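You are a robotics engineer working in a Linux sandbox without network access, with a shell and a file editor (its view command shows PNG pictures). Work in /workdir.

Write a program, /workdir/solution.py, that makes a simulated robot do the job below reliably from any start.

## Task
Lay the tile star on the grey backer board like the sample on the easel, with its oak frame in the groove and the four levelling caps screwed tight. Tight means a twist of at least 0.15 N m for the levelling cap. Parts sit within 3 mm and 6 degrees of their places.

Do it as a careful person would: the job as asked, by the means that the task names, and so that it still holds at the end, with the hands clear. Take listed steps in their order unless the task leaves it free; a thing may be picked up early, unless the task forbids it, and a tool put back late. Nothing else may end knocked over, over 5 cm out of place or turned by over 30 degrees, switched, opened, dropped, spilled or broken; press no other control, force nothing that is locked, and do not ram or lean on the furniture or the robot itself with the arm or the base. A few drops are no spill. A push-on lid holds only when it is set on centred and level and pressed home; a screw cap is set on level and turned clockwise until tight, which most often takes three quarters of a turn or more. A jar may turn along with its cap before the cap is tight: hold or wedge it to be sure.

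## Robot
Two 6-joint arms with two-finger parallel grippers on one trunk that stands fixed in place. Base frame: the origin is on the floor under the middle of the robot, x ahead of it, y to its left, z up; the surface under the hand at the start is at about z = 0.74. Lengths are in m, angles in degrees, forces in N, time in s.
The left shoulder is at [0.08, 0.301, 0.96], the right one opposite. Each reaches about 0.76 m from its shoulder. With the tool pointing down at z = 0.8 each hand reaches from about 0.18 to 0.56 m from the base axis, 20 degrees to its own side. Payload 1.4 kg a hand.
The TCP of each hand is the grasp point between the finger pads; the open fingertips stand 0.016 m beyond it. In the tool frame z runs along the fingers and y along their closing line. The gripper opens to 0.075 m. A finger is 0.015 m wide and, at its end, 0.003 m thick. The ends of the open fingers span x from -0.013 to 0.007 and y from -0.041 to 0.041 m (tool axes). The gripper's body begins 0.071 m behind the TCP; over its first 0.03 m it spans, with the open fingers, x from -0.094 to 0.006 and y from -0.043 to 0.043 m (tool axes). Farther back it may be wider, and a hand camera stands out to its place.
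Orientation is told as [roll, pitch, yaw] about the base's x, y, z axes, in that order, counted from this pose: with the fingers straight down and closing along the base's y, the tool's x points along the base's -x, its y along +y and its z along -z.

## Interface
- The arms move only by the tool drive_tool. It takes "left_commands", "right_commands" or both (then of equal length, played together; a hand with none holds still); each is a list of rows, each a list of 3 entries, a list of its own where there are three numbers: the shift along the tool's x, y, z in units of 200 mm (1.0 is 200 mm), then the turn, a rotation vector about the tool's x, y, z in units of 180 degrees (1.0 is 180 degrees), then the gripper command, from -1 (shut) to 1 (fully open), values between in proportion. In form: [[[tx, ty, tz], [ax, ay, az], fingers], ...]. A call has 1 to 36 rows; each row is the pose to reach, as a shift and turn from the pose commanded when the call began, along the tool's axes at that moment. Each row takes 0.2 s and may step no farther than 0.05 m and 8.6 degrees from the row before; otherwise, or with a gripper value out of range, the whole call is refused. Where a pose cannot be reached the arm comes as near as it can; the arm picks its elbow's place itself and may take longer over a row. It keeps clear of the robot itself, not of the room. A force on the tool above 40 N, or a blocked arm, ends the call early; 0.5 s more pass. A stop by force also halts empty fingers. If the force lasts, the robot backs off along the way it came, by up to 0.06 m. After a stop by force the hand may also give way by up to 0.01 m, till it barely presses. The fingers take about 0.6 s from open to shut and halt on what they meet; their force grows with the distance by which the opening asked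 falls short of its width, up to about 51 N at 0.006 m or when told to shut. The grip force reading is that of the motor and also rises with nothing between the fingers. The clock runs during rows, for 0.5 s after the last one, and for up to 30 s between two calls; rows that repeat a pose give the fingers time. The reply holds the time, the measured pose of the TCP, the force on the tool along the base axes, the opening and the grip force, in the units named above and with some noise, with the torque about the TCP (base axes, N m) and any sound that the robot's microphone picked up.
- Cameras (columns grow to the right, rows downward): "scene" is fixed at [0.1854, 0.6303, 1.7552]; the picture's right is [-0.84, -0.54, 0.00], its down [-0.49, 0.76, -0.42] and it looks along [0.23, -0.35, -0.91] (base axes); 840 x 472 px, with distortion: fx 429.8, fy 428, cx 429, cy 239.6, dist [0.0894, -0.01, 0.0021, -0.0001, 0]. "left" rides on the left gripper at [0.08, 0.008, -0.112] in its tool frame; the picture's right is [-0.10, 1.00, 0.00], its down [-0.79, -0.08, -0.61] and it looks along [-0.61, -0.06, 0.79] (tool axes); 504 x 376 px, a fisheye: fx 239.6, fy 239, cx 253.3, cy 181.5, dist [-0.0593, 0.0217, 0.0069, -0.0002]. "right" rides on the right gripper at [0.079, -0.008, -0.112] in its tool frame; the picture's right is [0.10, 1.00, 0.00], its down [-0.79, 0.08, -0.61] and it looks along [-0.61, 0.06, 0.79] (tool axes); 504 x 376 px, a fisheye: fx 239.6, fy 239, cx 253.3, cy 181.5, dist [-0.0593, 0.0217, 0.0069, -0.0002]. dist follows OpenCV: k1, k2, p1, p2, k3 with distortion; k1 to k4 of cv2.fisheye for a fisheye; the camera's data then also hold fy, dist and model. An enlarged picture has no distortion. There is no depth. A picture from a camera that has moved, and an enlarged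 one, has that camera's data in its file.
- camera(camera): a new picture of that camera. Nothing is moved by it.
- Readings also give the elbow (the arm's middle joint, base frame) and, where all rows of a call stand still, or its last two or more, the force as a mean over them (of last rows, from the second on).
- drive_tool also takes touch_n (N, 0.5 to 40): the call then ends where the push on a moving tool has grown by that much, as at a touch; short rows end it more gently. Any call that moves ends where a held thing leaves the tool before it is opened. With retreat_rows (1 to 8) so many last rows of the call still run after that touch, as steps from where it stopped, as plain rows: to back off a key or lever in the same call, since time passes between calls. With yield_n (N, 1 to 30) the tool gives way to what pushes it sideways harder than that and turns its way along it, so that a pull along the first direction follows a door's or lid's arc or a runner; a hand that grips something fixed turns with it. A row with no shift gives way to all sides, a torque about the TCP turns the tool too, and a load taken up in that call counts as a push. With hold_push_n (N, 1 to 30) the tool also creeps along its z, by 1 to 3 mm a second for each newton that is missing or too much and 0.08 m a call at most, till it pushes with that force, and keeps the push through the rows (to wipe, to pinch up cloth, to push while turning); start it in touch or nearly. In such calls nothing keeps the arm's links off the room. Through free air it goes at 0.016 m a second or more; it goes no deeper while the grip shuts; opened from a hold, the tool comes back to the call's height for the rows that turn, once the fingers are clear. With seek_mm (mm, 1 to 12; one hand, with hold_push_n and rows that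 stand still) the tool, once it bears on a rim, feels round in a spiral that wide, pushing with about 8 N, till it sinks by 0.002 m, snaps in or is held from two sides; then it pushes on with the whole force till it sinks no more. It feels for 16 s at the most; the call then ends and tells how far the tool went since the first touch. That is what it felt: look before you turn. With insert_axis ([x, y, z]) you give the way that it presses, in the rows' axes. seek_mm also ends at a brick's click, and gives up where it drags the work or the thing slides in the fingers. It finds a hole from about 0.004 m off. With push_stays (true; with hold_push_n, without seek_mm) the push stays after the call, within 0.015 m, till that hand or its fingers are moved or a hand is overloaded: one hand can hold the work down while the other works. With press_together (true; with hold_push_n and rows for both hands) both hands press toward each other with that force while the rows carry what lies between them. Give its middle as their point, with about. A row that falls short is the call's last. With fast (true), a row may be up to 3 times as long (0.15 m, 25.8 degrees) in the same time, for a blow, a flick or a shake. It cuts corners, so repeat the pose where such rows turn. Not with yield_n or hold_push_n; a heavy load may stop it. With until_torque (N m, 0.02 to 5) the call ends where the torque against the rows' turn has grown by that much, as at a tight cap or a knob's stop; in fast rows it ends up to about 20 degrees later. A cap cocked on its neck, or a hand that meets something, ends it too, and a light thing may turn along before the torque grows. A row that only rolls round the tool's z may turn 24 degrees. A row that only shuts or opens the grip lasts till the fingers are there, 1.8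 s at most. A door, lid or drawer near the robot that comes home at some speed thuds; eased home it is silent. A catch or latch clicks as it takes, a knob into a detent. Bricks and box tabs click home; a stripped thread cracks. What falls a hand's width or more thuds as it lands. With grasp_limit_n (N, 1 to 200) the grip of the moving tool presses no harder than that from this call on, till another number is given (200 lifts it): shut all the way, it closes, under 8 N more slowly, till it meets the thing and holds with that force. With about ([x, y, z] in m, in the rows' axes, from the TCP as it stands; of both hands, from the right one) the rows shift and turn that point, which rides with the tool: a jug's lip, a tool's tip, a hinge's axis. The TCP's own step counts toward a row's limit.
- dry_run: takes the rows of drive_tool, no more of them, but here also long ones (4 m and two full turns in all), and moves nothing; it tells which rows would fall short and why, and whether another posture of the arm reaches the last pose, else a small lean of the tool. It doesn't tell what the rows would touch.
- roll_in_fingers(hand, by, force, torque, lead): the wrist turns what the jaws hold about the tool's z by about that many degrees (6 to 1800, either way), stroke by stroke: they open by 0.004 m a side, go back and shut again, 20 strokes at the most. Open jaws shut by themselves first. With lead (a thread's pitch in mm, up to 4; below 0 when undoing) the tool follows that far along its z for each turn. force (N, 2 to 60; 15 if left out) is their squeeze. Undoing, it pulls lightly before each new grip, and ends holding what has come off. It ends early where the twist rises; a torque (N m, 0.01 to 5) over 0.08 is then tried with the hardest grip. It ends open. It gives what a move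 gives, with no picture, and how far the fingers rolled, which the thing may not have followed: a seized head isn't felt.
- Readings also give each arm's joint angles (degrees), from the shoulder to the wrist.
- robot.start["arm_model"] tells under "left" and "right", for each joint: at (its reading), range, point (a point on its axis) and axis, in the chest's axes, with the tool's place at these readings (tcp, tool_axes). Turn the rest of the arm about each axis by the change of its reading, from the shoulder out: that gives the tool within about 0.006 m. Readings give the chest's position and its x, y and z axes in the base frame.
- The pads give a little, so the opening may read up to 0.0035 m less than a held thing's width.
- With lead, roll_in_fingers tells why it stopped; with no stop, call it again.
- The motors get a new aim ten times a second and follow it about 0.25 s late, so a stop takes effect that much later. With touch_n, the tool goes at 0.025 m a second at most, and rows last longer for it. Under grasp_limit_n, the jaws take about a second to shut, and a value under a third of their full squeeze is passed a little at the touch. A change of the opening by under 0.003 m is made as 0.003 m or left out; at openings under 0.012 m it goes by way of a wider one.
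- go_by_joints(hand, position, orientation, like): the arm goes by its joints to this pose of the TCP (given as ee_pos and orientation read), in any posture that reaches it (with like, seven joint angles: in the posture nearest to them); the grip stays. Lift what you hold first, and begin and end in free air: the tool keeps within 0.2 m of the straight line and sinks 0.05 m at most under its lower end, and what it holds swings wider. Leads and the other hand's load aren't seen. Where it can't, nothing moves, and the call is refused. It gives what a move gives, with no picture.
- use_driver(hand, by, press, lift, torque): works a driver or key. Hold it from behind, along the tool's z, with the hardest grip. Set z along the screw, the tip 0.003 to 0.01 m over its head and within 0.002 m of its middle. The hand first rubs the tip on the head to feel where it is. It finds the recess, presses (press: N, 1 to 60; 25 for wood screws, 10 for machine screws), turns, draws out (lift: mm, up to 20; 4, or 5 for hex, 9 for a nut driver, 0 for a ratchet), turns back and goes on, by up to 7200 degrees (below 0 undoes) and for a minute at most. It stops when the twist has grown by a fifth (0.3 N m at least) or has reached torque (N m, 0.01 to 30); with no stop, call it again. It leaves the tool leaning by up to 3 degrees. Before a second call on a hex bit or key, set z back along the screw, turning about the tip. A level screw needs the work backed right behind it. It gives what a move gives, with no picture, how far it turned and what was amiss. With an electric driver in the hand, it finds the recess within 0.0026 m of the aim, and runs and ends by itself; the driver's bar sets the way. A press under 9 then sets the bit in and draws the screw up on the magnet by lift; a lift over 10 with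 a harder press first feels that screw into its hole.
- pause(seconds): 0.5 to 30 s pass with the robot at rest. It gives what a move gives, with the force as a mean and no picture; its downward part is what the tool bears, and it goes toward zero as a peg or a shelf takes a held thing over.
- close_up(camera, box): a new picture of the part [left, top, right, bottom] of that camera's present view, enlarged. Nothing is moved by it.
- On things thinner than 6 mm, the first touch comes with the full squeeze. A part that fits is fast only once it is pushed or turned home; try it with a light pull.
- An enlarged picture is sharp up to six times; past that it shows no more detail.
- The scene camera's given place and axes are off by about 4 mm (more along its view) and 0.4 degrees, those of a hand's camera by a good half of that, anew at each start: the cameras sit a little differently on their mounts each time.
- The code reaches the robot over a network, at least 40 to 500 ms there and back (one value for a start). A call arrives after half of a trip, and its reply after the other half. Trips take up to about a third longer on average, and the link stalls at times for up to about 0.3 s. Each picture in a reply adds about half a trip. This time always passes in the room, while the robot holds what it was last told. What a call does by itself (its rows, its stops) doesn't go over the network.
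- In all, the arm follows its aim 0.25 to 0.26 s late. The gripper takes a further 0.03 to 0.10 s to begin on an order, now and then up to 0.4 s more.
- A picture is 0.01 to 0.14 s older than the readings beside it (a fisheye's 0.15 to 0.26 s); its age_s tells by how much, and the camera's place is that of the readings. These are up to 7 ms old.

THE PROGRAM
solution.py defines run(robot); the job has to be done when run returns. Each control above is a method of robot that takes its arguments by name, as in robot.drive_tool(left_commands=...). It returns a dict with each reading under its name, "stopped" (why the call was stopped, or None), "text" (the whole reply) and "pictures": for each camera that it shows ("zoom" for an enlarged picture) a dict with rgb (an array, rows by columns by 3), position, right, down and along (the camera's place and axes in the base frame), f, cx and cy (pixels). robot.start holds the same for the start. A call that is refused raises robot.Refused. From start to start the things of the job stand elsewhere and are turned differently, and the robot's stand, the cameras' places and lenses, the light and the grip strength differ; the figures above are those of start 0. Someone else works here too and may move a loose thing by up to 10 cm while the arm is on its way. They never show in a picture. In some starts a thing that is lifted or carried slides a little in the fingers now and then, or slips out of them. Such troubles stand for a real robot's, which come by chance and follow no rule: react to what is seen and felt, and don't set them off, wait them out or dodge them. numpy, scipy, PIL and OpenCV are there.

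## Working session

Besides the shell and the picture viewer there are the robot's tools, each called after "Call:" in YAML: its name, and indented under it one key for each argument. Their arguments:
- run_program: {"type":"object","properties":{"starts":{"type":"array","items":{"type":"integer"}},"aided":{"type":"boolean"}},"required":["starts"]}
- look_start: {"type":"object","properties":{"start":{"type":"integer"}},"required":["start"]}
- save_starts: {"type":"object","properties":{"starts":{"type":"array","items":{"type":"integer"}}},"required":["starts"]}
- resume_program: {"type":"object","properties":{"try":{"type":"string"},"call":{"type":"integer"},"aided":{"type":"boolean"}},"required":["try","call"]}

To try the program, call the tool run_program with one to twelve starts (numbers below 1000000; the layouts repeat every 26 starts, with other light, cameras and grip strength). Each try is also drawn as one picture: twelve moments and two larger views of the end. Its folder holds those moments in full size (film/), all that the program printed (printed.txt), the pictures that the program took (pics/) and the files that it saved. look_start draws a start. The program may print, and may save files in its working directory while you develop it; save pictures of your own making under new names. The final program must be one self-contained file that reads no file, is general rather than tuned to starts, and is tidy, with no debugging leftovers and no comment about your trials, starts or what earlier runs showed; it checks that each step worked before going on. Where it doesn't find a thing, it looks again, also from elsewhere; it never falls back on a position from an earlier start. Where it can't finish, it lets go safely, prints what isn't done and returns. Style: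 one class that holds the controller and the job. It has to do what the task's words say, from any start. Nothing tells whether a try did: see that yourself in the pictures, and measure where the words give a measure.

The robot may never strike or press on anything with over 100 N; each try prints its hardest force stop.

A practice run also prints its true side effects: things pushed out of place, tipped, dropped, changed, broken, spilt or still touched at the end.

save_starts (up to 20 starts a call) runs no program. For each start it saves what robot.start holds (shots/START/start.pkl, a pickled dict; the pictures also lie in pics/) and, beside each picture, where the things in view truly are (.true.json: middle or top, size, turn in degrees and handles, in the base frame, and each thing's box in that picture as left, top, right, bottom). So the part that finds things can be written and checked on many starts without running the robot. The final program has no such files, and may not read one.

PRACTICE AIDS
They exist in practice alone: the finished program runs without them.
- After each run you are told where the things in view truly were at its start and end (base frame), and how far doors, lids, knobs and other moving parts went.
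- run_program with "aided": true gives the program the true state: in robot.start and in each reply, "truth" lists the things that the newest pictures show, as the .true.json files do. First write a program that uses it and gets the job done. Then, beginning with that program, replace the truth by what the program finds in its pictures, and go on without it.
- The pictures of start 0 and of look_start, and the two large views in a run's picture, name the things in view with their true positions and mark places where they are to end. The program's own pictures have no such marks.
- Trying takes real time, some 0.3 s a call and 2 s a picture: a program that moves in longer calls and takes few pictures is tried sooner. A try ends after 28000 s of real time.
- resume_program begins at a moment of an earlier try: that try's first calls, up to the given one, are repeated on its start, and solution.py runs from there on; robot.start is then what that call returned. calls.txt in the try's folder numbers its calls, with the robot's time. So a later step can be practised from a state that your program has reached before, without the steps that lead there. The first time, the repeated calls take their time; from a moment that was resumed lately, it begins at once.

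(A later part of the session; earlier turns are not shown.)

```bash
cd /workdir && cat src/c_see.py
```

```text
    # ---- Readings and calibration ----

    @staticmethod
    def tool_reading(reply, hand):
        turn = Rotation.from_euler("xyz", reply[hand + "_orientation"], degrees=True).as_matrix()
        return pose(turn @ DOWN, reply[hand + "_ee_pos"])

    @staticmethod
    def camera_reading(picture):
        axes = np.array([picture["right"], picture["down"], picture["along"]]).T
        return pose(Rotation.from_matrix(axes).as_matrix(), picture["position"])

    def joint_errors(self, hand, q, play):
        """How far the joints truly lie from their readings q."""
        error = self.arms[hand].error
        result = error[OFFSET] + error[SAG] * gravity_torques(*arm_chain(hand, q))
        result[0] -= error[PLAY] * play
        return result

    def true_chain(self, hand, q, play):
        points, axes, tool = arm_chain(hand, q + self.joint_errors(hand, q, play))
        base = self.arms[hand].error[BASE]
        return points + base, axes, shift(*base) @ tool

    def true_tool(self, hand):
        arm = self.arms[hand]
        return self.true_chain(hand, arm.q, arm.play)[2]

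    def true_mount(self, hand):
        arm = self.arms[hand]
        return from_twist(arm.error[MOUNT]) @ arm.mount

    def camera_of(self, view):
        return self.true_chain(view.hand, view.q, view.play)[2] @ self.true_mount(view.hand)

    def add_sighting(self, view, found, part=None):
        """Keep a fit of the board, or of a part on the table, for calibration."""
        information = found.information + np.diag(np.r_[[3.0] * 3, [0.05] * 3] ** -2)
        noise = np.linalg.inv(information) + np.diag(np.r_[[0.08 * DEG] * 3, [0.4 * MM] * 3] ** 2)
        self.sightings.append(SimpleNamespace(
            hand=view.hand, q=view.q, play=view.play, part=part, seen=inverse(self.camera_of(view)) @ found.pose,
            whiten=np.linalg.cholesky(np.linalg.inv(noise * (4 if part else 1))).T,
            load=gravity_torques(*arm_chain(view.hand, view.q))))

    def calibrate(self, rounds=3):
        """Fit both arms' errors, the board's pose and the parts' places to all sightings."""
        arms = list(self.arms.values())
        count = len(ERROR_USUAL)
        first = 2 * count
        for _ in range(rounds):
            firmness = np.r_[np.concatenate([arm.spread for arm in arms]),
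                             np.tile([0.05, 0.05, 0.03], 1 + len(self.parts))] ** -2
            normal, pull = np.diag(firmness), np.zeros(len(firmness))
            pull[:first] = np.concatenate([arm.error - arm.usual for arm in arms])
            pull *= firmness
            for sighting in self.sightings:
                points, axes, tool = self.true_chain(sighting.hand, sighting.q, sighting.play)
                seen = tool @ self.true_mount(sighting.hand) @ sighting.seen
                axes, points = np.r_[axes, tool[:3, :3].T], np.r_[points, [tool[:3, 3]] * 3]
                turns = np.c_[axes, np.cross(axes, seen[:3, 3] - points)]
                slides = np.c_[np.zeros((3, 3)), tool[:3, :3].T]
                effect = np.r_[turns, slides, turns[:6] * sighting.load[:, None], -sighting.play * turns[:1],
                               np.eye(6)[3:], -np.eye(6)[[3, 4, 2]]]
                effect = sighting.whiten @ np.c_[effect[:, :3] @ seen[:3, :3], effect[:, 3:] @ seen[:3, :3]].T
                due = sighting.part.pose if sighting.part else self.board
                miss = sighting.whiten @ to_twist(inverse(due) @ seen)
                sighting.miss = np.sqrt(np.mean(miss**2))
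                weight = 1 / (1 + (sighting.miss / 2) ** 2)
                number = sighting.part.number + 1 if sighting.part else 0
                unknowns = np.r_[count * list(SIDE).index(sighting.hand) + np.arange(count),
                                 first + 3 * number + np.arange(3)]
                normal[np.ix_(unknowns, unknowns)] += weight * effect.T @ effect
                pull[unknowns] += weight * effect.T @ miss
            step = -np.linalg.solve(normal, pull)
            for k, arm in enumerate(arms):
                arm.error += step[k * count:(k + 1) * count]
            moves = step[first:].reshape(-1, 3)
            self.board = flat(self.board[:2, 3] + moves[0, :2], TABLE + BED_HEIGHT, yaw_of(self.board) + moves[0, 2])
            for part, move in zip(self.parts, moves[1:]):
                part.pose = flat(part.pose[:2, 3] + move[:2], TABLE, yaw_of(part.pose) + move[2])

    # ---- Pictures ----

    def look(self, hand, box=WIDE_VIEW, margin=11):
        """Take an undistorted picture with a hand's camera, and mask the gripper in it."""
        picture = self.robot.close_up(camera=hand, box=box)["pictures"]["zoom"]
        arm = self.arms[hand]
        self.note_joints(hand, arm_joints(hand, self.camera_reading(picture) @ inverse(arm.mount))[0])
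        rgb = cv2.GaussianBlur(picture["rgb"].astype(np.float32), (0, 0), 0.7)
        view = SimpleNamespace(hand=hand, rgb=rgb * (100 / max(np.median(rgb[:len(rgb) * 2 // 3]), 30)),
                               f=picture["f"], centre=np.array([picture["cx"], picture["cy"]]),
                               q=arm.q, play=arm.play, free=np.ones(rgb.shape[:2], np.uint8))
        body = np.array(list(product((-0.094, 0.008), (-0.046, 0.046), (-0.06, -0.08))))
        for hull in [*finger_hulls(arm.opening), body]:
            corners = self.project(view, apply(inverse(self.true_mount(hand)), hull))
            cv2.fillConvexPoly(view.free, cv2.convexHull(np.clip(corners, -9000, 9000).astype(np.int32)), 0)
        view.free = cv2.erode(view.free, np.ones((margin, margin), np.uint8), borderValue=0)
        return view

    def note_joints(self, hand, q):
        """Take in new joint readings, and follow the play in the base joint."""
        arm = self.arms[hand]
        arm.play = float(np.clip(arm.play + (q[0] - arm.q[0]) / max(arm.error[PLAY], 0.02 * DEG), -1, 1))
        arm.q = q

    @staticmethod
    def project(view, points):
        """Pixels of points given in the camera's frame."""
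        return points[..., :2] / np.maximum(points[..., 2:], 0.004) * view.f + view.centre

    def in_sight(self, view, points, blocks=()):
        """Which points of the room show in a view."""
        camera = self.camera_of(view)
        local = apply(inverse(camera), points)
        column, row = np.clip(self.project(view, local), 0, np.array(view.free.shape[::-1]) - 1).astype(int).T
        return (view.free[row, column] > 0) & (local[:, 2] > 0.03) & ~hidden(points, camera[:3, 3], blocks)

    def fit(self, view, edges, guess, spread, blocks=(), reach=4 * MM):
        """Lay a thing's edges on those of the picture, starting from a guess of its pose.

        The spread says how far each turn and shift may be off, and reach how far to seek each edge.
        The score is near 1 where all edges in sight were found.
        """
        camera = self.camera_of(view)
        eye = apply(inverse(guess), camera[:3, 3]) - edges[:, 0]
        facing = np.einsum("nfk,nk->nf", edges[:, 2:], unit(eye)).max(1) > 0.1
        shown = facing & self.in_sight(view, apply(guess, edges[:, 0]), blocks)
        result = SimpleNamespace(pose=guess, score=0.0, share=shown.sum() / max(facing.sum(), 1),
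                                 information=np.zeros((6, 6)))
        if shown.sum() < 10:
            return result
        points, tangents = edges[shown, 0], edges[shown, 1]
        firmness = np.diag(np.asarray(spread, float) ** -2)
        twist = np.zeros(6)
        width = max(reach * view.f / np.median(np.linalg.norm(eye[shown], axis=1)) / 2, 1.0)
        for width in (width, max(width / 2, 1.0), max(width / 5, 0.8)):
            frame = inverse(camera) @ guess @ from_twist(twist)
            local = apply(frame, points)
            pixels = self.project(view, local)
            along = unit(self.project(view, apply(frame, points + tangents * MM)) - pixels)
            across = along[:, ::-1] * [1, -1]
            offsets, strength = self.edge_peaks(view, pixels, along, across, 2.5 * width + 1)
            slope = np.c_[across, -(across * local[:, :2]).sum(1) / local[:, 2]] * view.f / local[:, 2:]
            slope = slope @ frame[:3, :3]
            effect = np.c_[np.cross(points, slope), slope]
            step = np.zeros(6)
            for blur in np.geomspace(width, max(width / 2.5, 0.6), 8):
                belief = strength**2 * np.exp(-0.5 * ((offsets - (effect @ step)[:, None]) / blur) ** 2)
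                total = belief.sum(1) + 1e-9
                weight = total / (total + 0.08) / (0.6 + 0.5 * blur) ** 2
                information = effect.T * weight @ effect
                due = (belief * offsets).sum(1) / total
                step = np.linalg.solve(information + firmness, effect.T @ (weight * due) - firmness @ twist)
            twist = to_twist(from_twist(twist) @ from_twist(step))
        result.pose, result.information = guess @ from_twist(twist), information
        result.score = (strength * np.exp(-0.5 * (offsets - (effect @ step)[:, None]) ** 2)).max(1).mean()
        return result

    def refine(self, view, edges, guess, spread, blocks=(), reaches=(4 * MM, 1.5 * MM)):
        """Fit again and again, seeking the edges ever nearer."""
        for reach in reaches:
            found = self.fit(view, edges, guess, spread, blocks, reach)
            guess = found.pose
        return found

    @staticmethod
    def edge_peaks(view, pixels, along, across, reach):
        """The places and strengths (0 to 1) of the picture's edges on short lines across the given pixels."""
        steps = np.arange(-np.ceil(reach) - 1, np.ceil(reach) + 1.1, 0.5)
        lines = pixels[:, None] + across[:, None] * steps[:, None]
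        colours = sum(cv2.remap(view.rgb, (lines + along[:, None] * k).astype(np.float32), None, cv2.INTER_LINEAR,
                                borderMode=cv2.BORDER_REPLICATE) for k in range(-3, 4)) / 7
        change = np.linalg.norm(colours[:, 2:] - colours[:, :-2], axis=2)
        before, here, after = change[:, :-2], change[:, 1:-1], change[:, 2:]
        peak = (here > before) & (here >= after)
        offsets = steps[2:-2] + 0.25 * (after - before) / np.maximum(2 * here - before - after, 1e-6) * peak
        return offsets, peak * here**2 / (here**2 + 5.0**2)

    def plan_view(self, view, z, centre, half, cell=2 * MM, blocks=()):
        """The picture as seen from straight above on the level z: colours, where they hold, and each cell's place."""
        steps = np.arange(-half, half, cell)
        places = np.dstack([*np.meshgrid(centre[0] + steps, centre[1] + steps), np.full((len(steps),) * 2, z)])
        local = apply(inverse(self.camera_of(view)), places)
        pixels = self.project(view, local).astype(np.float32)
        valid = (cv2.remap(view.free, pixels, None, cv2.INTER_NEAREST) > 0) & (local[..., 2] > 0.03)
        valid &= np.linalg.norm(local, axis=2) < 0.6
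        valid[valid] = ~hidden(places[valid], self.camera_of(view)[:3, 3], blocks)
        return SimpleNamespace(rgb=cv2.remap(view.rgb, pixels, None, cv2.INTER_LINEAR), valid=valid,
                               places=places, cell=cell)

    @staticmethod
    def peaks(scores, apart, floor, count):
        """The cells of the highest peaks of a map."""
        size = 2 * int(apart) + 1
        tops = cv2.dilate(scores.astype(np.float32), np.ones((size, size), np.uint8))
        rows, columns = np.nonzero((scores.astype(np.float32) >= tops) & (scores > floor))
        cells = []
        for k in np.argsort(-scores[rows, columns]):
            if len(cells) < count and all(np.hypot(rows[k] - r, columns[k] - c) > apart for r, c in cells):
                cells.append((rows[k], columns[k]))
        return cells

    def match(self, plan, valid, layers, probes, floor, count):
        """The best poses on a plan. For each yaw, probes lists (layer, point): where each layer should be high."""
        margin = int(max(np.abs(point).max() for _, points in probes for _, point in points) / plan.cell) + 2
        layers = [np.pad((layer * valid).astype(np.float32), margin) for layer in layers]
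        size, valid = len(valid), np.pad(valid.astype(np.float32), margin)
        scores = []
        for _, points in probes:
            total, seen = np.zeros((2, size, size), np.float32)
            for layer, point in points:
                column, row = np.round(point[:2] / plan.cell).astype(int) + margin
                total += layers[layer][row:row + size, column:column + size]
                seen += valid[row:row + size, column:column + size]
            scores.append(total / np.maximum(seen, 0.8 * len(points)))
        best, turn = np.max(scores, 0), np.argmax(scores, 0)
        return [pose(rz(probes[turn[cell]][0]), plan.places[cell])
                for cell in self.peaks(best, 0.016 / plan.cell, floor, count)]

    def match_squares(self, plan, edges, floor, count, blur=1.0):
        """Likely poses, on the plan's level, of an outline that looks the same after a quarter turn."""
        rgb = cv2.GaussianBlur(plan.rgb, (0, 0), 0.7)
        dx, dy = (cv2.Sobel(rgb, -1, *order) / 8 for order in ((1, 0), (0, 1)))
        valid = cv2.erode(plan.valid.astype(np.uint8), np.ones((3, 3), np.uint8))
        changes = [np.linalg.norm(dx * np.sin(a) - dy * np.cos(a), axis=2) for a in np.arange(18) * 10 * DEG]
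        changes = [np.maximum(changes[k] - 1.5 * changes[k - 9], 0) for k in range(18)]
        layers = [cv2.GaussianBlur(change / (change + 4) * valid, (0, 0), blur) for change in changes]
        probes = [(yaw, [(round(np.arctan2(tangent[1], tangent[0]) / (10 * DEG)) % 18, point)
                         for point, tangent in edges[:, :2] @ rz(yaw).T]) for yaw in np.arange(-45, 45, 5) * DEG]
        return self.match(plan, valid, layers, probes, floor, count)

    def spot_board(self, view):
        """Seek the board in a view whose camera may be some degrees off. Gives the best fit."""
        ahead = apply(self.camera_of(view), [0, 0, 0.2])
        spread = [3 * DEG] * 3 + [20 * MM] * 3
        fits = [SimpleNamespace(score=0.0, share=0.0)]
        for rise in (-0.02, -0.007, 0.007, 0.02):
            plan = self.plan_view(view, TABLE + BED_HEIGHT + rise, ahead, 0.3, 3 * MM)
            for guess in self.match_squares(plan, EDGES["board"][::2], 0.05, 2, blur=1.3):
                fits.append(self.refine(view, EDGES["board"], guess, spread, reaches=(12 * MM, 5 * MM)))
        return max(fits, key=lambda found: found.score * min(found.share, 0.6))

    def fit_fingers(self, view):
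        """Pin the camera's place on its mount by the fingertips in its picture."""
        arm = self.arms[view.hand]
        view.free[:] = 1
        view.free = cv2.erode(view.free, np.ones((11, 11), np.uint8), borderValue=0)
        tool = self.true_chain(view.hand, view.q, view.play)[2]
        fits = [self.fit(view, EDGES["fingers"], tool @ shift(x), [0.05 * DEG] * 3 + [3 * MM] * 3, reach=2.5 * MM)
                for x in (0, -2 * MM, 2 * MM)]
        found = max(fits, key=lambda fit: fit.score)
        if found.score > 0.7:
            arm.error[MOUNT] = to_twist(inverse(found.pose) @ tool @ from_twist(arm.error[MOUNT]))
            arm.usual[MOUNT][3:], arm.spread[MOUNT][3:] = arm.error[MOUNT][3:], 0.3 * MM
            self.calibrate()
        return found.score > 0.7

    @staticmethod
    def redness(rgb):
        red, green, blue = np.moveaxis(rgb, -1, 0)
        return (red - 2 * green + blue) / (red + green + blue + 30)

    def spot_easel(self, view):
        """Seek the sample behind the board, by its cluster of red caps. Gives the best fit."""
        camera = self.camera_of(view)
        red = cv2.GaussianBlur(((self.redness(view.rgb) > 0.22) & (view.free > 0)).astype(np.float32), (0, 0), 20)
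        fits = [SimpleNamespace(score=0.0)]
        for (row, column), behind in product(self.peaks(red, 30, 0.02, 3), np.arange(0.24, 0.42, 0.03)):
            ray = camera[:3, :3] @ np.r_[([column, row] - view.centre) / view.f, 1]
            caps = camera[:3, 3] + ray * (self.board[0, 3] + behind - camera[0, 3]) / max(ray[0], 0.1)
            if abs(caps[2] - TABLE - SAMPLE_HEIGHT) > 0.06:
                continue
            for yaw in (-10 * DEG, 0, 10 * DEG):
                guess = pose(rz(yaw) @ ry(-SAMPLE_TILT), caps) @ shift(z=-0.025)
                fits.append(self.refine(view, EDGES["sample"], guess, [0.1, 0.05, 0.1, 0.02, 0.02, 0.02],
                                        reaches=(15 * MM, 6 * MM)))
        return max(fits, key=lambda found: found.score)

    def easel_blocks(self):
        if self.easel is None:
            return [block(self.board, (0.17, -0.17, -0.02), (0.45, 0.17, 0.3))]
        foot = pose(rz(yaw_of(self.easel)), [*self.easel[:2, 3], TABLE])
        return [block(self.easel, (-0.127, -0.127, -0.05), (0.127, 0.127, 0.02)),
                block(self.easel, (-0.05, -0.05, 0), (0.05, 0.05, 0.033)),
                block(foot, (-0.087, -0.142, 0), (0.12, 0.142, 0.03)),
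                block(foot, (-0.055, -0.12, 0), (0.11, 0.12, 0.06))]

    def board_block(self):
        return block(self.board, (-0.125, -0.125, -BED_HEIGHT), (0.125, 0.125, 0))

    @staticmethod
    def read_tile(plan, guess):
        """Tell a tile's kind and turn from its pattern. Gives the kind, the pose and how clear the pattern is."""
        x, y = np.meshgrid(*[np.arange(-24, 25, 3.0)] * 2)
        inside = {"blue": (28 - x - 2 * np.abs(y)) / 2.24, "green": (x + y) / 1.41}
        readings = []
        for (kind, depth), quarter in product(inside.items(), range(4)):
            frame = guess @ pose(rz(quarter * np.pi / 2))
            cells = ((apply(frame, np.dstack([x, y, 0 * x]) * MM) - plan.places[0, 0]) / plan.cell).astype(np.float32)
            colours = np.log(cv2.remap(plan.rgb, cells[..., 0], cells[..., 1], cv2.INTER_LINEAR) + 8)
            valid = cv2.remap(plan.valid.astype(np.uint8), cells[..., 0], cells[..., 1], cv2.INTER_NEAREST) > 0
            tinted, white = colours[(depth > 3) & valid], colours[(depth < -3) & valid]
            if min(len(tinted), len(white)) > 20:
                red, green, blue = tinted.mean(0) - white.mean(0)
                hue = blue - green if kind == "blue" else green - blue
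                clear = -red / (tinted[:, 0].std() + white[:, 0].std() + 0.03)
                readings.append((clear if hue > 0 and green > red else 0.0, kind, frame))
        return max(readings, key=lambda reading: reading[0], default=(0.0, None, None))

    def spot_parts(self, view, level):
        """All parts that a view shows on a level: that of the table or that of the board."""
        fixed, centre, half = self.easel_blocks(), self.board[:3, 3], 0.2
        if level == TABLE:
            fixed.append(self.board_block())
            centre, half = apply(self.true_chain(view.hand, view.q, view.play)[2], [0, 0, 0.24]), 0.32
        low, top = (self.plan_view(view, level + rise, centre, half, blocks=fixed) for rise in (3 * MM, 21 * MM))
        if low.valid.sum() < 200:
            return []
        guesses = []
        plan = self.plan_view(view, level + 10 * MM, centre, half, blocks=fixed)
        for guess in self.match_squares(plan, outline(rectangle(28, 28, 0), 8 * MM), 0.25, 12):
            clear, kind, frame = self.read_tile(plan, guess)
            if clear > 1.0:
                guesses.append((kind, frame))
        both = low.valid & top.valid
        red = np.minimum(self.redness(low.rgb), self.redness(top.rgb))
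        for cell in self.peaks(cv2.GaussianBlur(((red > 0.15) & both).astype(np.float32), (0, 0), 4), 10, 0.3, 5):
            guesses.append(("cap", shift(*low.places[cell])))
        warmth = [np.log((each.rgb[..., 0] + 4) / (each.rgb[..., 1] + 4)) for each in (low, top)]
        oak = np.clip((np.minimum(*warmth) - np.median(warmth[0][low.valid]) - 0.05) / 0.08, 0, 1) * (red < 0.15)
        oak = cv2.GaussianBlur(oak.astype(np.float32), (0, 0), 1.2)
        probes = [(yaw, [(0, rz(yaw)[:, 0] * along * MM) for along in range(-90, 91, 9)]
                   + [(1, rz(yaw) @ point * MM) for point in product((-102, 102), (-1, 1), (0,))]
                   + [(1, rz(yaw) @ point * MM) for point in product((-60, 0, 60), (-14, 14), (0,))])
                  for yaw in np.arange(0, 180, 3) * DEG]
        guesses += [("strip", guess) for guess in self.match(low, both, [oak, 1 - oak], probes, 0.62, 6)]
        parts = []
        for kind, guess in guesses:
            guess = pose(guess[:3, :3], [*guess[:2, 3], level])
            others = [part_block(k, pose(g[:3, :3], [*g[:2, 3], level])) for k, g in guesses
                      if not self.same_place(kind, guess, g)]
            found = self.fit(view, EDGES[kind], guess, [1 * DEG, 1 * DEG, 4 * DEG, 5 * MM, 5 * MM, 2 * MM],
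                             fixed + others)
            if found.score > GOOD_FIT[kind] and found.share > 0.55:
                found.kind = kind
                found.quality = found.score**2 * found.share / np.linalg.norm(self.camera_of(view)[:3, 3] - guess[:3, 3])
                parts.append(found)
        parts.sort(key=lambda part: -part.quality)
        return [part for k, part in enumerate(parts)
                if not any(self.same_place(other.kind, other.pose, part.pose) for other in parts[:k])]

    @staticmethod
    def same_place(kind, frame, other):
        """Whether another pose lies within a part's footprint."""
        return np.all(np.abs((inverse(frame) @ other)[:2, 3]) < SIZE[kind][:2] / 2 + 4 * MM)

    @staticmethod
    def turned_like(kind, frame, other):
        """Of the poses in which a part looks the same, the one that is turned most like another."""
        turn = (yaw_of(other) - yaw_of(frame) + np.pi) % (2 * np.pi) - np.pi
        return {"cap": turn, "strip": np.pi * (abs(turn) > np.pi / 2)}.get(kind, 0.0)

    def loose(self, kind=None):
        return [part for part in self.parts if not part.placed and kind in (None, part.kind)]

    def list_parts(self, view, level=TABLE):
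        """Pair each loose part that a view shows with its entry in the list, which is made where it is new."""
        laid = [("blue", self.board)] + [(part.kind, part.pose) for part in self.parts if part.placed]
        pairs = []
        for found in self.spot_parts(view, level):
            def apart(part):
                offset = (inverse(part.pose) @ found.pose)[:2, 3]
                return np.linalg.norm(offset * [0.4 if part.kind == "strip" else 1, 1])

            on_board = np.abs((inverse(self.board) @ found.pose)[:2, 3]).max() < 0.125
            if on_board != (level > TABLE) or any(self.same_place(*each, found.pose) for each in laid):
                continue
            part = min(self.loose(found.kind), key=apart, default=None)
            if part is None or apart(part) > 0.028:
                part = SimpleNamespace(kind=found.kind, number=len(self.parts), placed=False, cleared=0,
                                       pose=flat(found.pose[:2, 3], level, yaw_of(found.pose)))
                self.parts.append(part)
            pairs.append((part, found))
        return pairs

    def survey_view(self, view):
        """Enter what a view shows of the table into the list of parts and into the calibration."""
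        board = self.fit(view, EDGES["board"], self.board, [1 * DEG] * 3 + [5 * MM] * 3, reach=6 * MM)
        if board.score > 0.75 and board.share > 0.5:
            self.add_sighting(view, board)
        for part, found in self.list_parts(view):
            turn = pose(rz(self.turned_like(part.kind, found.pose, part.pose)))
            spread = np.kron(np.eye(2), turn[:3, :3])
            found.pose, found.information = found.pose @ turn, spread.T @ found.information @ spread
            if part.kind == "cap":
                found.information[2], found.information[:, 2] = 0, 0
            self.add_sighting(view, found, part)
        self.calibrate()

    def sight_blocks(self, hand, *ignored):
        """What may hide an edge from a hand's camera."""
        held = self.arms[hand].held
        blocks = self.obstacles(held and held.part, *ignored)
        return blocks + [part_block(held.part.kind, self.true_tool(hand) @ held.pose)] if held else blocks

    def seek(self, view, edges, guess, spread, blocks, enough):
        """Fit a thing, also where it stands, or the camera does, up to a centimetre from where it is thought."""
        found = self.refine(view, edges, guess, spread, blocks)
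        if found.score < enough:
            fits = [self.refine(view, edges, shift(*np.array(offset) * MM) @ guess, spread, blocks)
                    for offset in product((-5, 0, 5), (-5, 0, 5), (-3, 3))]
            found = max([found, *fits], key=lambda fit: fit.score * min(fit.share / (found.share + 1e-9), 1))
        return self.refine(view, edges, found.pose, spread, blocks, (1.5 * MM,))

    def refit(self, view, part, guess=None):
        """Fit a level part that stands about where it is listed."""
        found = self.seek(view, EDGES[part.kind], part.pose if guess is None else guess,
                          [0.3 * DEG, 0.3 * DEG, 3 * DEG, 4 * MM, 4 * MM, 0.7 * MM], self.sight_blocks(view.hand, part),
                          GOOD_FIT[part.kind] + 0.1)
        found.pose = flat(found.pose[:2, 3], found.pose[2, 3], yaw_of(found.pose))
        found.good = found.score > GOOD_FIT[part.kind]
        return found

    def pattern_differs(self, view, kind, frame):
        """Whether a view clearly shows a tile of another kind or turn than this one."""
        if kind not in TILES:
            return False
        top = frame @ shift(z=SIZE[kind][2])
        clear, seen_kind, seen = self.read_tile(self.plan_view(view, top[2, 3], top[:2, 3], 0.05, 1 * MM), top)
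        return clear > 1.5 and (seen_kind != kind or (inverse(top) @ seen)[0, 0] < 0.5)

    def take_stock(self, view):
        """Bring the list of loose parts up to date with a view."""
        seen = []
        for level in (TABLE, self.board[2, 3]):
            for part, found in self.list_parts(view, level):
                part.pose = flat(found.pose[:2, 3], level, yaw_of(found.pose))
                seen.append(part)
        for part in self.loose():
            near = np.linalg.norm(self.camera_of(view)[:3, 3] - part.pose[:3, 3]) < 0.4
            if near and not any(part is other for other in seen):
                found = self.refit(view, part)
                if found.share > 0.7 and found.score < GOOD_FIT[part.kind] - 0.15:
                    self.forget(part)

    def forget(self, part):
        self.parts = [other for other in self.parts if other is not part]

    def fit_held(self, view):
        """Measure how the held part sits in the fingers: as it was taken, unless it has clearly slid."""
        held = self.arms[view.hand].held
        kind, tool = held.part.kind, self.true_tool(view.hand)
        closing = np.abs(held.taken[1, :3])
        firm = np.array([0.5 * DEG, 0.3 * DEG, 0.5 * DEG, 2 * MM, 1 * MM, 0.7 * MM]) if kind == "strip" \
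            else np.r_[[1 * DEG] * 3, (1.5 - 0.5 * closing) * MM]
        found = stayed = self.fit(view, EDGES[kind], tool @ held.taken, firm, reach=2.5 * MM)
        for drop, swing in product((0, 5 * MM), (0, 8 * DEG, -8 * DEG)):
            guess = shift(z=-drop) @ tool @ turned(ry(swing), np.array([0, 0, 0.01])) @ held.taken
            slid = self.refine(view, EDGES[kind], guess, np.r_[(1 + 4 * closing) * DEG, (4 - 3 * closing) * MM])
            if slid.score > max(found.score, stayed.score + 0.1) and slid.share > 0.7 * stayed.share:
                found = slid
        self.robot.say('held', round(stayed.score, 2), round(found.score, 2), tw(inverse(tool @ held.taken) @ found.pose))
        if found.score > GOOD_FIT[kind] - 0.1:
            held.pose = inverse(tool) @ found.pose
            held.taken = held.taken if found is stayed else held.pose
        return found.score > GOOD_FIT[kind] - 0.1

    def fit_laid(self, view, board, slot):
        """Fit a laid part, given the board's pose in this view. Also tells how far it lies from its place."""
        due = board @ inverse(self.board) @ slot.part.pose
        found = self.refit(view, slot.part, due)
        off = inverse(due) @ found.pose
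        corners = np.zeros((1, 3)) if slot.kind == "cap" else FOOTPRINT[slot.kind]
        found.miss = np.linalg.norm(apply(off, corners) - corners, axis=1).max()
        found.pose = slot.part.pose @ off
        found.there = found.score > GOOD_FIT[slot.kind] - (0.2 if slot.kind in TILES else 0.0)
        found.in_place = found.there and found.miss < (7.5 if slot.kind in TILES else 4.5) * MM
        return found

    def fit_board(self, view):
        """The board's pose as this view shows it. Once they are framed, the tiles count as part of it."""
        edges = [EDGES["board"]]
        if all(self.filled("strip", quarter) for quarter in range(4)):
            edges += [EDGES[slot.kind][::2] @ slot.frame[:3, :3].T + np.outer([1, 0, 0, 0], slot.frame[:3, 3])
                      for slot in self.slots if slot.part and slot.kind in TILES]
        found = self.seek(view, np.concatenate(edges), self.board, [0.25 * DEG] * 3 + [2 * MM] * 3,
                          self.sight_blocks(view.hand), 0.75)
        self.robot.say('board', round(found.score, 2), round(found.share, 2), tw(inverse(self.board) @ found.pose))
        return found.pose if found.score > 0.6 else self.board
```

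```bash
cd /workdir && cat src/d_move.py src/f_start.py src/h_job.py src/z_run.py
```

```text
    # ---- Moving ----

    def take_reply(self, reply):
        for hand, arm in self.arms.items():
            self.note_joints(hand, arm_joints(hand, self.tool_reading(reply, hand))[0])
            arm.opening = reply[hand + "_opening"]
        return reply

    def motor_joints(self, hand, tool):
        """The joint readings at which the tool truly has this pose, apart from the base joint's play."""
        q = arm_joints(hand, shift(*-self.arms[hand].error[BASE]) @ tool)[0]
        return q - self.joint_errors(hand, q - self.arms[hand].error[OFFSET], 0.0)

    def resync(self, hand):
        """Make the commanded pose, from which all rows count, a known one again."""
        arm = self.arms[hand]
        aim = arm_chain(hand, arm.q)[2]
        angles = Rotation.from_matrix(aim[:3, :3] @ DOWN).as_euler("xyz", degrees=True)
        try:
            reply = self.robot.go_by_joints(hand=hand, position=aim[:3, 3].tolist(), orientation=angles.tolist())
        except self.robot.Refused:
            return
        self.take_reply(reply)
        arm.aim, arm.in_sync = aim, True

    def send(self, hand, aims, grips=None, **options):
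        """Play commanded poses as rows. Gives the last reply."""
        arm = self.arms[hand]
        rows, last = [], arm.aim
        for aim, grip in zip(aims, grips or [arm.grip] * len(aims)):
            step = to_twist(inverse(last) @ aim)
            count = int(max(np.linalg.norm(step[3:]) / 0.048, np.linalg.norm(step[:3]) / (8.3 * DEG))) + 1
            rows += [(last @ from_twist(step * k / count), grip) for k in range(1, count + 1)]
            last = aim
        for first in range(0, len(rows), 36):
            chunk = rows[first:first + 36]
            twists = [to_twist(inverse(arm.aim) @ aim) for aim, _ in chunk]
            commands = [[(twist[3:] / 0.2).tolist(), (twist[:3] / np.pi).tolist(), float(grip)]
                        for twist, (_, grip) in zip(twists, chunk)]
            reply = self.take_reply(self.robot.drive_tool(**{hand + "_commands": commands}, **options))
            arm.aim, arm.grip = chunk[-1]
            if reply["stopped"] or "out of reach" in reply["text"]:
                arm.aim, arm.in_sync = arm_chain(hand, arm.q)[2], False
                break
        if arm.held and arm.opening < 4 * MM:
            self.forget(arm.held.part)
            self.doubts.append((self.true_tool(hand) @ arm.held.pose)[:3, 3])
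            arm.held = None
            raise Setback("a part slipped out of the fingers")
        return reply

    def follow(self, hand, path, grips=None, springs=None, **options):
        """Lead the joints along a path, each commanded ahead by as much as friction and play hold it back.

        With springs, the joints are commanded farther by those angles, so that the tool presses.
        """
        arm = self.arms[hand]
        slack = arm.error[PLAY] * np.eye(6)[0]
        trend = arm.play * np.eye(6)[0]
        last, aims = arm.q - slack * trend, []
        moved, droop = np.zeros((2, 6))
        if arm.held:
            centre = (self.true_chain(hand, path[-1], 0.0)[2] @ arm.held.pose)[:3, 3]
            droop = self.spring(hand, path[-1], centre, UP * WEIGHT[arm.held.part.kind])
        for q, spring in zip(path, springs or [0] * len(path)):
            trend = np.clip(trend + (q - last) / (0.03 * DEG), -1, 1)
            moved = np.clip(moved + (q - last) / (0.3 * FRICTION), -1, 1)
            aims.append(arm_chain(hand, q + slack * trend + FRICTION * moved + droop + spring)[2])
            last = q
        return self.send(hand, aims + aims[-1:], grips and grips + grips[-1:], **options)

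    def swing(self, hand, goals, grip=None):
        """Move by the joints through true tool poses, easing in and out."""
        arm = self.arms[hand]
        if not arm.in_sync:
            self.resync(hand)
        path, last = [], arm.q
        for goal in goals:
            q = self.motor_joints(hand, goal)
            step = to_twist(inverse(arm_chain(hand, last)[2]) @ arm_chain(hand, q)[2])
            count = int(max(np.linalg.norm(step[3:]) / 0.03, np.abs(q - last).max() / (6 * DEG))) + 2
            shares = np.arange(1, count + 1) / count
            path += [last + (q - last) * share for share in shares - np.sin(2 * np.pi * shares) / 9]
            last = q
        return self.follow(hand, path, grip is not None and [grip] * len(path) or None)

    def slide(self, hand, goals, pace=8 * MM, **options):
        """Move on straight lines through true tool poses, by the pace in each row."""
        path, last = [], self.true_tool(hand)
        for goal in goals:
            step = to_twist(inverse(last) @ goal)
            count = int(max(np.linalg.norm(step[3:]), 0.1 * np.linalg.norm(step[:3])) / pace) + 1
            path += [self.motor_joints(hand, last @ from_twist(step * k / count)) for k in range(1, count + 1)]
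            last = goal
        return self.follow(hand, path, **options)

    def spring(self, hand, q, point, force, torque=0.0):
        """How far the joints must be commanded past q to exert a force at a point, and a torque about the vertical."""
        points, axes, _ = self.true_chain(hand, q, 0.0)
        return (np.cross(axes, point - points) @ force + axes[:, 2] * torque) / STIFFNESS

    def bear(self, hand, grip, steps, **options):
        """Lead a point of the hand through steps of (pose, force to exert, rows). The grip is the tool's pose in it."""
        path, springs = [], []
        last, before = self.true_tool(hand) @ inverse(grip), np.zeros(3)
        for goal, force, rows in steps:
            step = to_twist(inverse(last) @ goal)
            for share in np.arange(1, rows + 1) / rows:
                frame = last @ from_twist(step * share)
                path.append(self.motor_joints(hand, frame @ grip))
                springs.append(self.spring(hand, path[-1], frame[:3, 3], before + (force - before) * share))
            last, before = goal, force
        return self.follow(hand, path, springs=springs, **options)

    def relax(self, hand):
        """Command the pose that the arm has got to, so that it stops pressing."""
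        return self.send(hand, [arm_chain(hand, self.arms[hand].q)[2]] * 2)

    def set_fingers(self, hand, opening, **options):
        arm = self.arms[hand]
        return self.send(hand, [arm.aim] * 2, [2 * opening / OPEN - 1] * 2, **options)

    def bearing(self, hand, place):
        """The direction in which an arm reaches for a place."""
        return np.arctan2(place[1] - 0.3 * SIDE[hand], place[0] - 0.06)

    @staticmethod
    def tool_pose(place, yaw, lean=0.0, roll=0.0):
        """A tool that points down, its fingertips leaning ahead along the yaw and rolled about that line."""
        return pose(rz(yaw) @ rx(roll) @ ry(-lean) @ DOWN, place)

    def ease(self, hand, tool):
        """How far a pose stays from the arm's limits, in metres of reach; below zero it is out of reach."""
        q, spare = arm_joints(hand, shift(*-self.arms[hand].error[BASE]) @ tool)
        q = q - self.arms[hand].error[OFFSET]
        return min(spare - 4 * MM, 0.2 * np.minimum(q - JOINT_LOW, JOINT_HIGH - q).min())

    def stance(self, hand, place, distance, spin=0.0, lean=0.0, roll=0.0):
        """A tool pose that points at a place from a distance, leaning more where reach calls for it."""
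        for more in np.arange(0, 45, 5) * DEG:
            tool = self.tool_pose(place, self.bearing(hand, place) + spin * SIDE[hand], lean + more,
                                  roll * SIDE[hand]) @ shift(z=-distance)
            if self.ease(hand, tool) > 5 * MM:
                return tool
        return None

    def polar(self, hand, bearing, radius, z, lean=0.0):
        """A tool pose given from an arm's base, with the bearing counted outward."""
        yaw = bearing * SIDE[hand]
        return self.tool_pose([0.06 + radius * np.cos(yaw), 0.3 * SIDE[hand] + radius * np.sin(yaw), z], yaw, lean)

    # ---- Getting to know the table ----

    def park(self, hand):
        goal = self.polar(hand, 35 * DEG, 0.31, 0.97)
        way = self.extent is not None and self.route(hand, goal, self.arms[hand].opening)
        self.swing(hand, way or [goal])
        self.arms[hand].parked = True

    def find_board(self, hand):
        """Look about for the board, then calibrate the arm on it from several sides."""
        for bearing, radius, z in ((-30, 0.46, 0.95), (-42, 0.44, 0.98), (-18, 0.46, 0.98), (-30, 0.36, 1.0)):
            self.swing(hand, [self.polar(hand, bearing * DEG, radius, z, 8 * DEG)], grip=1.0)
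            view = self.look(hand)
            found = self.spot_board(view)
            if found.score > 0.7:
                break
        else:
            raise Unfinished("the board was not found")
        if self.board is None:
            self.board = flat(found.pose[:2, 3], TABLE + BED_HEIGHT, yaw_of(found.pose))
        self.add_sighting(view, found)
        self.calibrate(5)
        target = self.board[:3, 3] - rz(self.bearing(hand, self.board[:3, 3]))[:, 0] * 0.03
        for distance, *angles in ((0.15, 35, 15, 0), (0.10, 60, 10, -15), (0.13, 5, 30, 15), (0.16, -25, 5, 10),
                                  (0.10, -55, 15, 0), (0.09, 0, 10, -15)):
            tool = self.stance(hand, target, distance, *np.array(angles) * DEG)
            if tool is None:
                continue
            self.swing(hand, [tool])
            view = self.look(hand)
            found = self.fit(view, EDGES["board"], self.board, [2 * DEG] * 3 + [8 * MM] * 3, reach=10 * MM)
            if found.score < 0.7:
                found = self.spot_board(view)
            if found.score > 0.7:
                self.add_sighting(view, found)
                self.calibrate()
        self.fit_fingers(self.look(hand, FINGER_VIEW))

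    def find_easel(self, hand):
        side = SIDE[hand]
        self.swing(hand, [self.tool_pose(self.board[:3, 3] + [-0.03, 0.08 * side, 0.2], -18 * DEG * side, 55 * DEG)])
        found = self.spot_easel(self.look(hand))
        if found.score > 0.7:
            self.easel = found.pose

    def get_ready(self):
        """Calibrate both arms and list all the parts."""
        for hand in sorted(SIDE, key=lambda hand: -abs(self.true_tool(hand)[1, 3])):
            self.park(hand)
        for hand in SIDE:
            self.find_board(hand)
            if self.easel is None:
                self.find_easel(hand)
            for bearing, radius, z, lean in SURVEY:
                self.swing(hand, [self.polar(hand, bearing * DEG, radius, z, lean * DEG)])
                self.survey_view(self.look(hand))
            self.park(hand)
        points = np.concatenate([apply(inverse(self.board) @ part.pose, FOOTPRINT[part.kind]) for part in self.parts]
                                + [[(-0.125, -0.125, 0), (0.125, 0.125, 0)]])[:, :2]
        self.extent = np.array([points.min(0) - 8 * MM, points.max(0) + 8 * MM])

    def view_of(self, place, distance=0.16, spin=0.0):
        """Look at a place from above, with the arm that is nearer to it."""
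        for hand in sorted(SIDE, key=lambda hand: -place[1] * SIDE[hand]):
            for lean in np.array([0, 20, 35]) * DEG:
                tool = self.stance(hand, place, distance, spin, lean)
                if tool is not None and self.clearance(hand, tool, OPEN, self.obstacles()) > 0.015:
                    self.go(hand, tool, OPEN)
                    return self.look(hand)
        raise Setback("a place cannot be looked at")

    def search(self, kind, distance):
        """Look over the whole table till a loose part of a kind turns up."""
        for hand, (bearing, radius, z, lean) in product(SIDE, SURVEY):
            if not self.loose(kind):
                self.go(hand, self.polar(hand, bearing * DEG, radius, z, lean * DEG) @ shift(z=-distance), OPEN)
                self.take_stock(self.look(hand))

    # ---- The job ----

    def open_slots(self):
        """The slots whose turn it is. A strip that is tilted in goes before the tiles.

        The strips go in clockwise from the far one, which leaves their tails free; far caps go first.
        """
        def rank(slot):
            within = {"strip": -slot.quarter % 4, "cap": slot.quarter in (1, 2)}.get(slot.kind, 0)
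            return (-1, 0) if slot.early else (list(SLOT).index(slot.kind), within)

        slots = [slot for slot in self.slots if not slot.part]
        return [slot for slot in slots if rank(slot) == min(map(rank, slots))]

    def clear_away(self, place, spared=None):
        """Move the loose part that is most in the way of reaching a place."""
        def hindrance(part):
            base = np.array([0.06, 0.3 * np.sign(place[1]), place[2]])
            return gaps(place + unit(base - place) * np.array([[0], [0.05], [0.1]]), [part_block(part.kind, part.pose)]).min()

        for part in sorted(self.loose(), key=hindrance)[:5]:
            starts = part.cleared < 2 and part is not spared and self.beginnings(part)
            spot = starts and self.staging(part, starts, shunned=place)
            if spot:
                part.cleared += 1
                self.robot.say('CLEAR', part.kind, part.pose[:2, 3], spot.frame[:2, 3])
                self.pick(spot.hold)
                return self.put_down(spot.hold.hand, spot)
        raise Unfinished("there is no way to get at a part or at its place")

    def fill(self, slots):
        """Seat a part in one of the slots, or else do what has to come before that."""
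        kind = slots[0].kind
        for distance in (0.0, 0.04):
            self.search(kind, distance)
        parts = self.loose(kind)
        if not parts:
            raise Unfinished(f"a {NAME[kind]} was not found")
        start = self.direct_way(parts, slots)
        if start:
            self.pick(start)
            return self.seat(start.hand, slots)
        endings = self.endings(slots)
        if not endings:
            return self.clear_away((self.board @ slots[0].frame)[:3, 3])
        for part in parts:
            starts = self.beginnings(part)
            spot = starts and self.staging(part, starts, endings)
            if spot:
                self.robot.say('STAGE', part.kind, part.pose[:2, 3], spot.frame[:2, 3], round(spot.cost, 1))
                self.pick(spot.hold)
                return self.put_down(spot.hold.hand, spot)
        for part in parts:
            way = self.dragging(part)
            if way:
                self.robot.say('DRAG', part.kind, part.pose[:2, 3], way.poses[-1][:2, 3], round(np.arccos(-(part.pose @ way.grip)[2, 2]) / DEG), round(way.cost, 1))
                return self.drag(way)
        return self.clear_away(parts[0].pose[:3, 3], parts[0])

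    def inspect(self):
        """Look over the board from two sides. Parts that are not in their places count as loose again."""
        views = [self.view_of(self.board[:3, 3], 0.13, spin) for spin in (25 * DEG, -45 * DEG)]
        boards = [self.fit_board(view) for view in views]
        self.inspected, self.suspect, out = True, False, []
        for slot in (slot for slot in self.slots if slot.part and not slot.tight):
            fits = [self.fit_laid(view, board, slot) for view, board in zip(views, boards)]
            out.append(f"{slot.kind[0]}{slot.quarter}:" + ",".join(f"{f.score:.2f}/{f.share:.1f}/{f.miss / MM:.1f}" for f in fits))
            fits = [found for found in fits if found.share > 0.3]
            if fits and not any(found.in_place for found in fits):
                found = max(fits, key=lambda fit: fit.score)
                part, slot.part, slot.turned = slot.part, None, 0.0
                part.placed, part.pose = False, found.pose
                if not found.there:
                    self.forget(part)
                    self.doubts.append(part.pose[:3, 3])
                print(f"A {NAME[slot.kind]} is not in its place")
        self.robot.say('INSPECT', *out)

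    def step(self):
        """Do the next thing. Tells whether there was anything left to do."""
        slots = self.open_slots()
        holding = [hand for hand, arm in self.arms.items() if arm.held]
        slack = [slot for slot in self.slots if slot.kind == "cap" and slot.part and not slot.tight]
        capless = not any(self.filled("cap", quarter) for quarter in range(4))
        if holding:
            self.put_aside(holding[0])
        elif self.doubts:
            self.take_stock(self.view_of(np.r_[self.doubts.pop()[:2], TABLE]))
        elif slack:
            self.tighten(slack[0])
        elif self.suspect or not self.inspected and (not slots or slots[0].kind == "cap" and capless):
            self.inspect()
        elif slots:
            self.fill(slots)
        else:
            return False
        return True

    def work(self):
        """Work step by step, and plan anew after each setback."""
        setbacks = 0
        for _ in range(150):
            try:
                self.robot.keep(self)
                if not self.step():
                    return
            except (Setback, self.robot.Refused) as setback:
                setbacks += 1
                print(f"Setback: {setback}")
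                if setbacks > 6:
                    break
        raise Unfinished("too much went wrong")

    def choose_early_strips(self):
        for slot in self.slots:
            slot.early = slot.kind == "strip" and not self.endings([slot], 1, bare=True)

    def do_job(self):
        try:
            self.get_ready()
            self.choose_early_strips()
            self.work()
        except Unfinished as reason:
            print(f"Not finished: {reason}")
        for hand in SIDE:
            if not self.arms[hand].parked:
                self.park(hand)


def run(robot):
    TileStar(robot).do_job()
```

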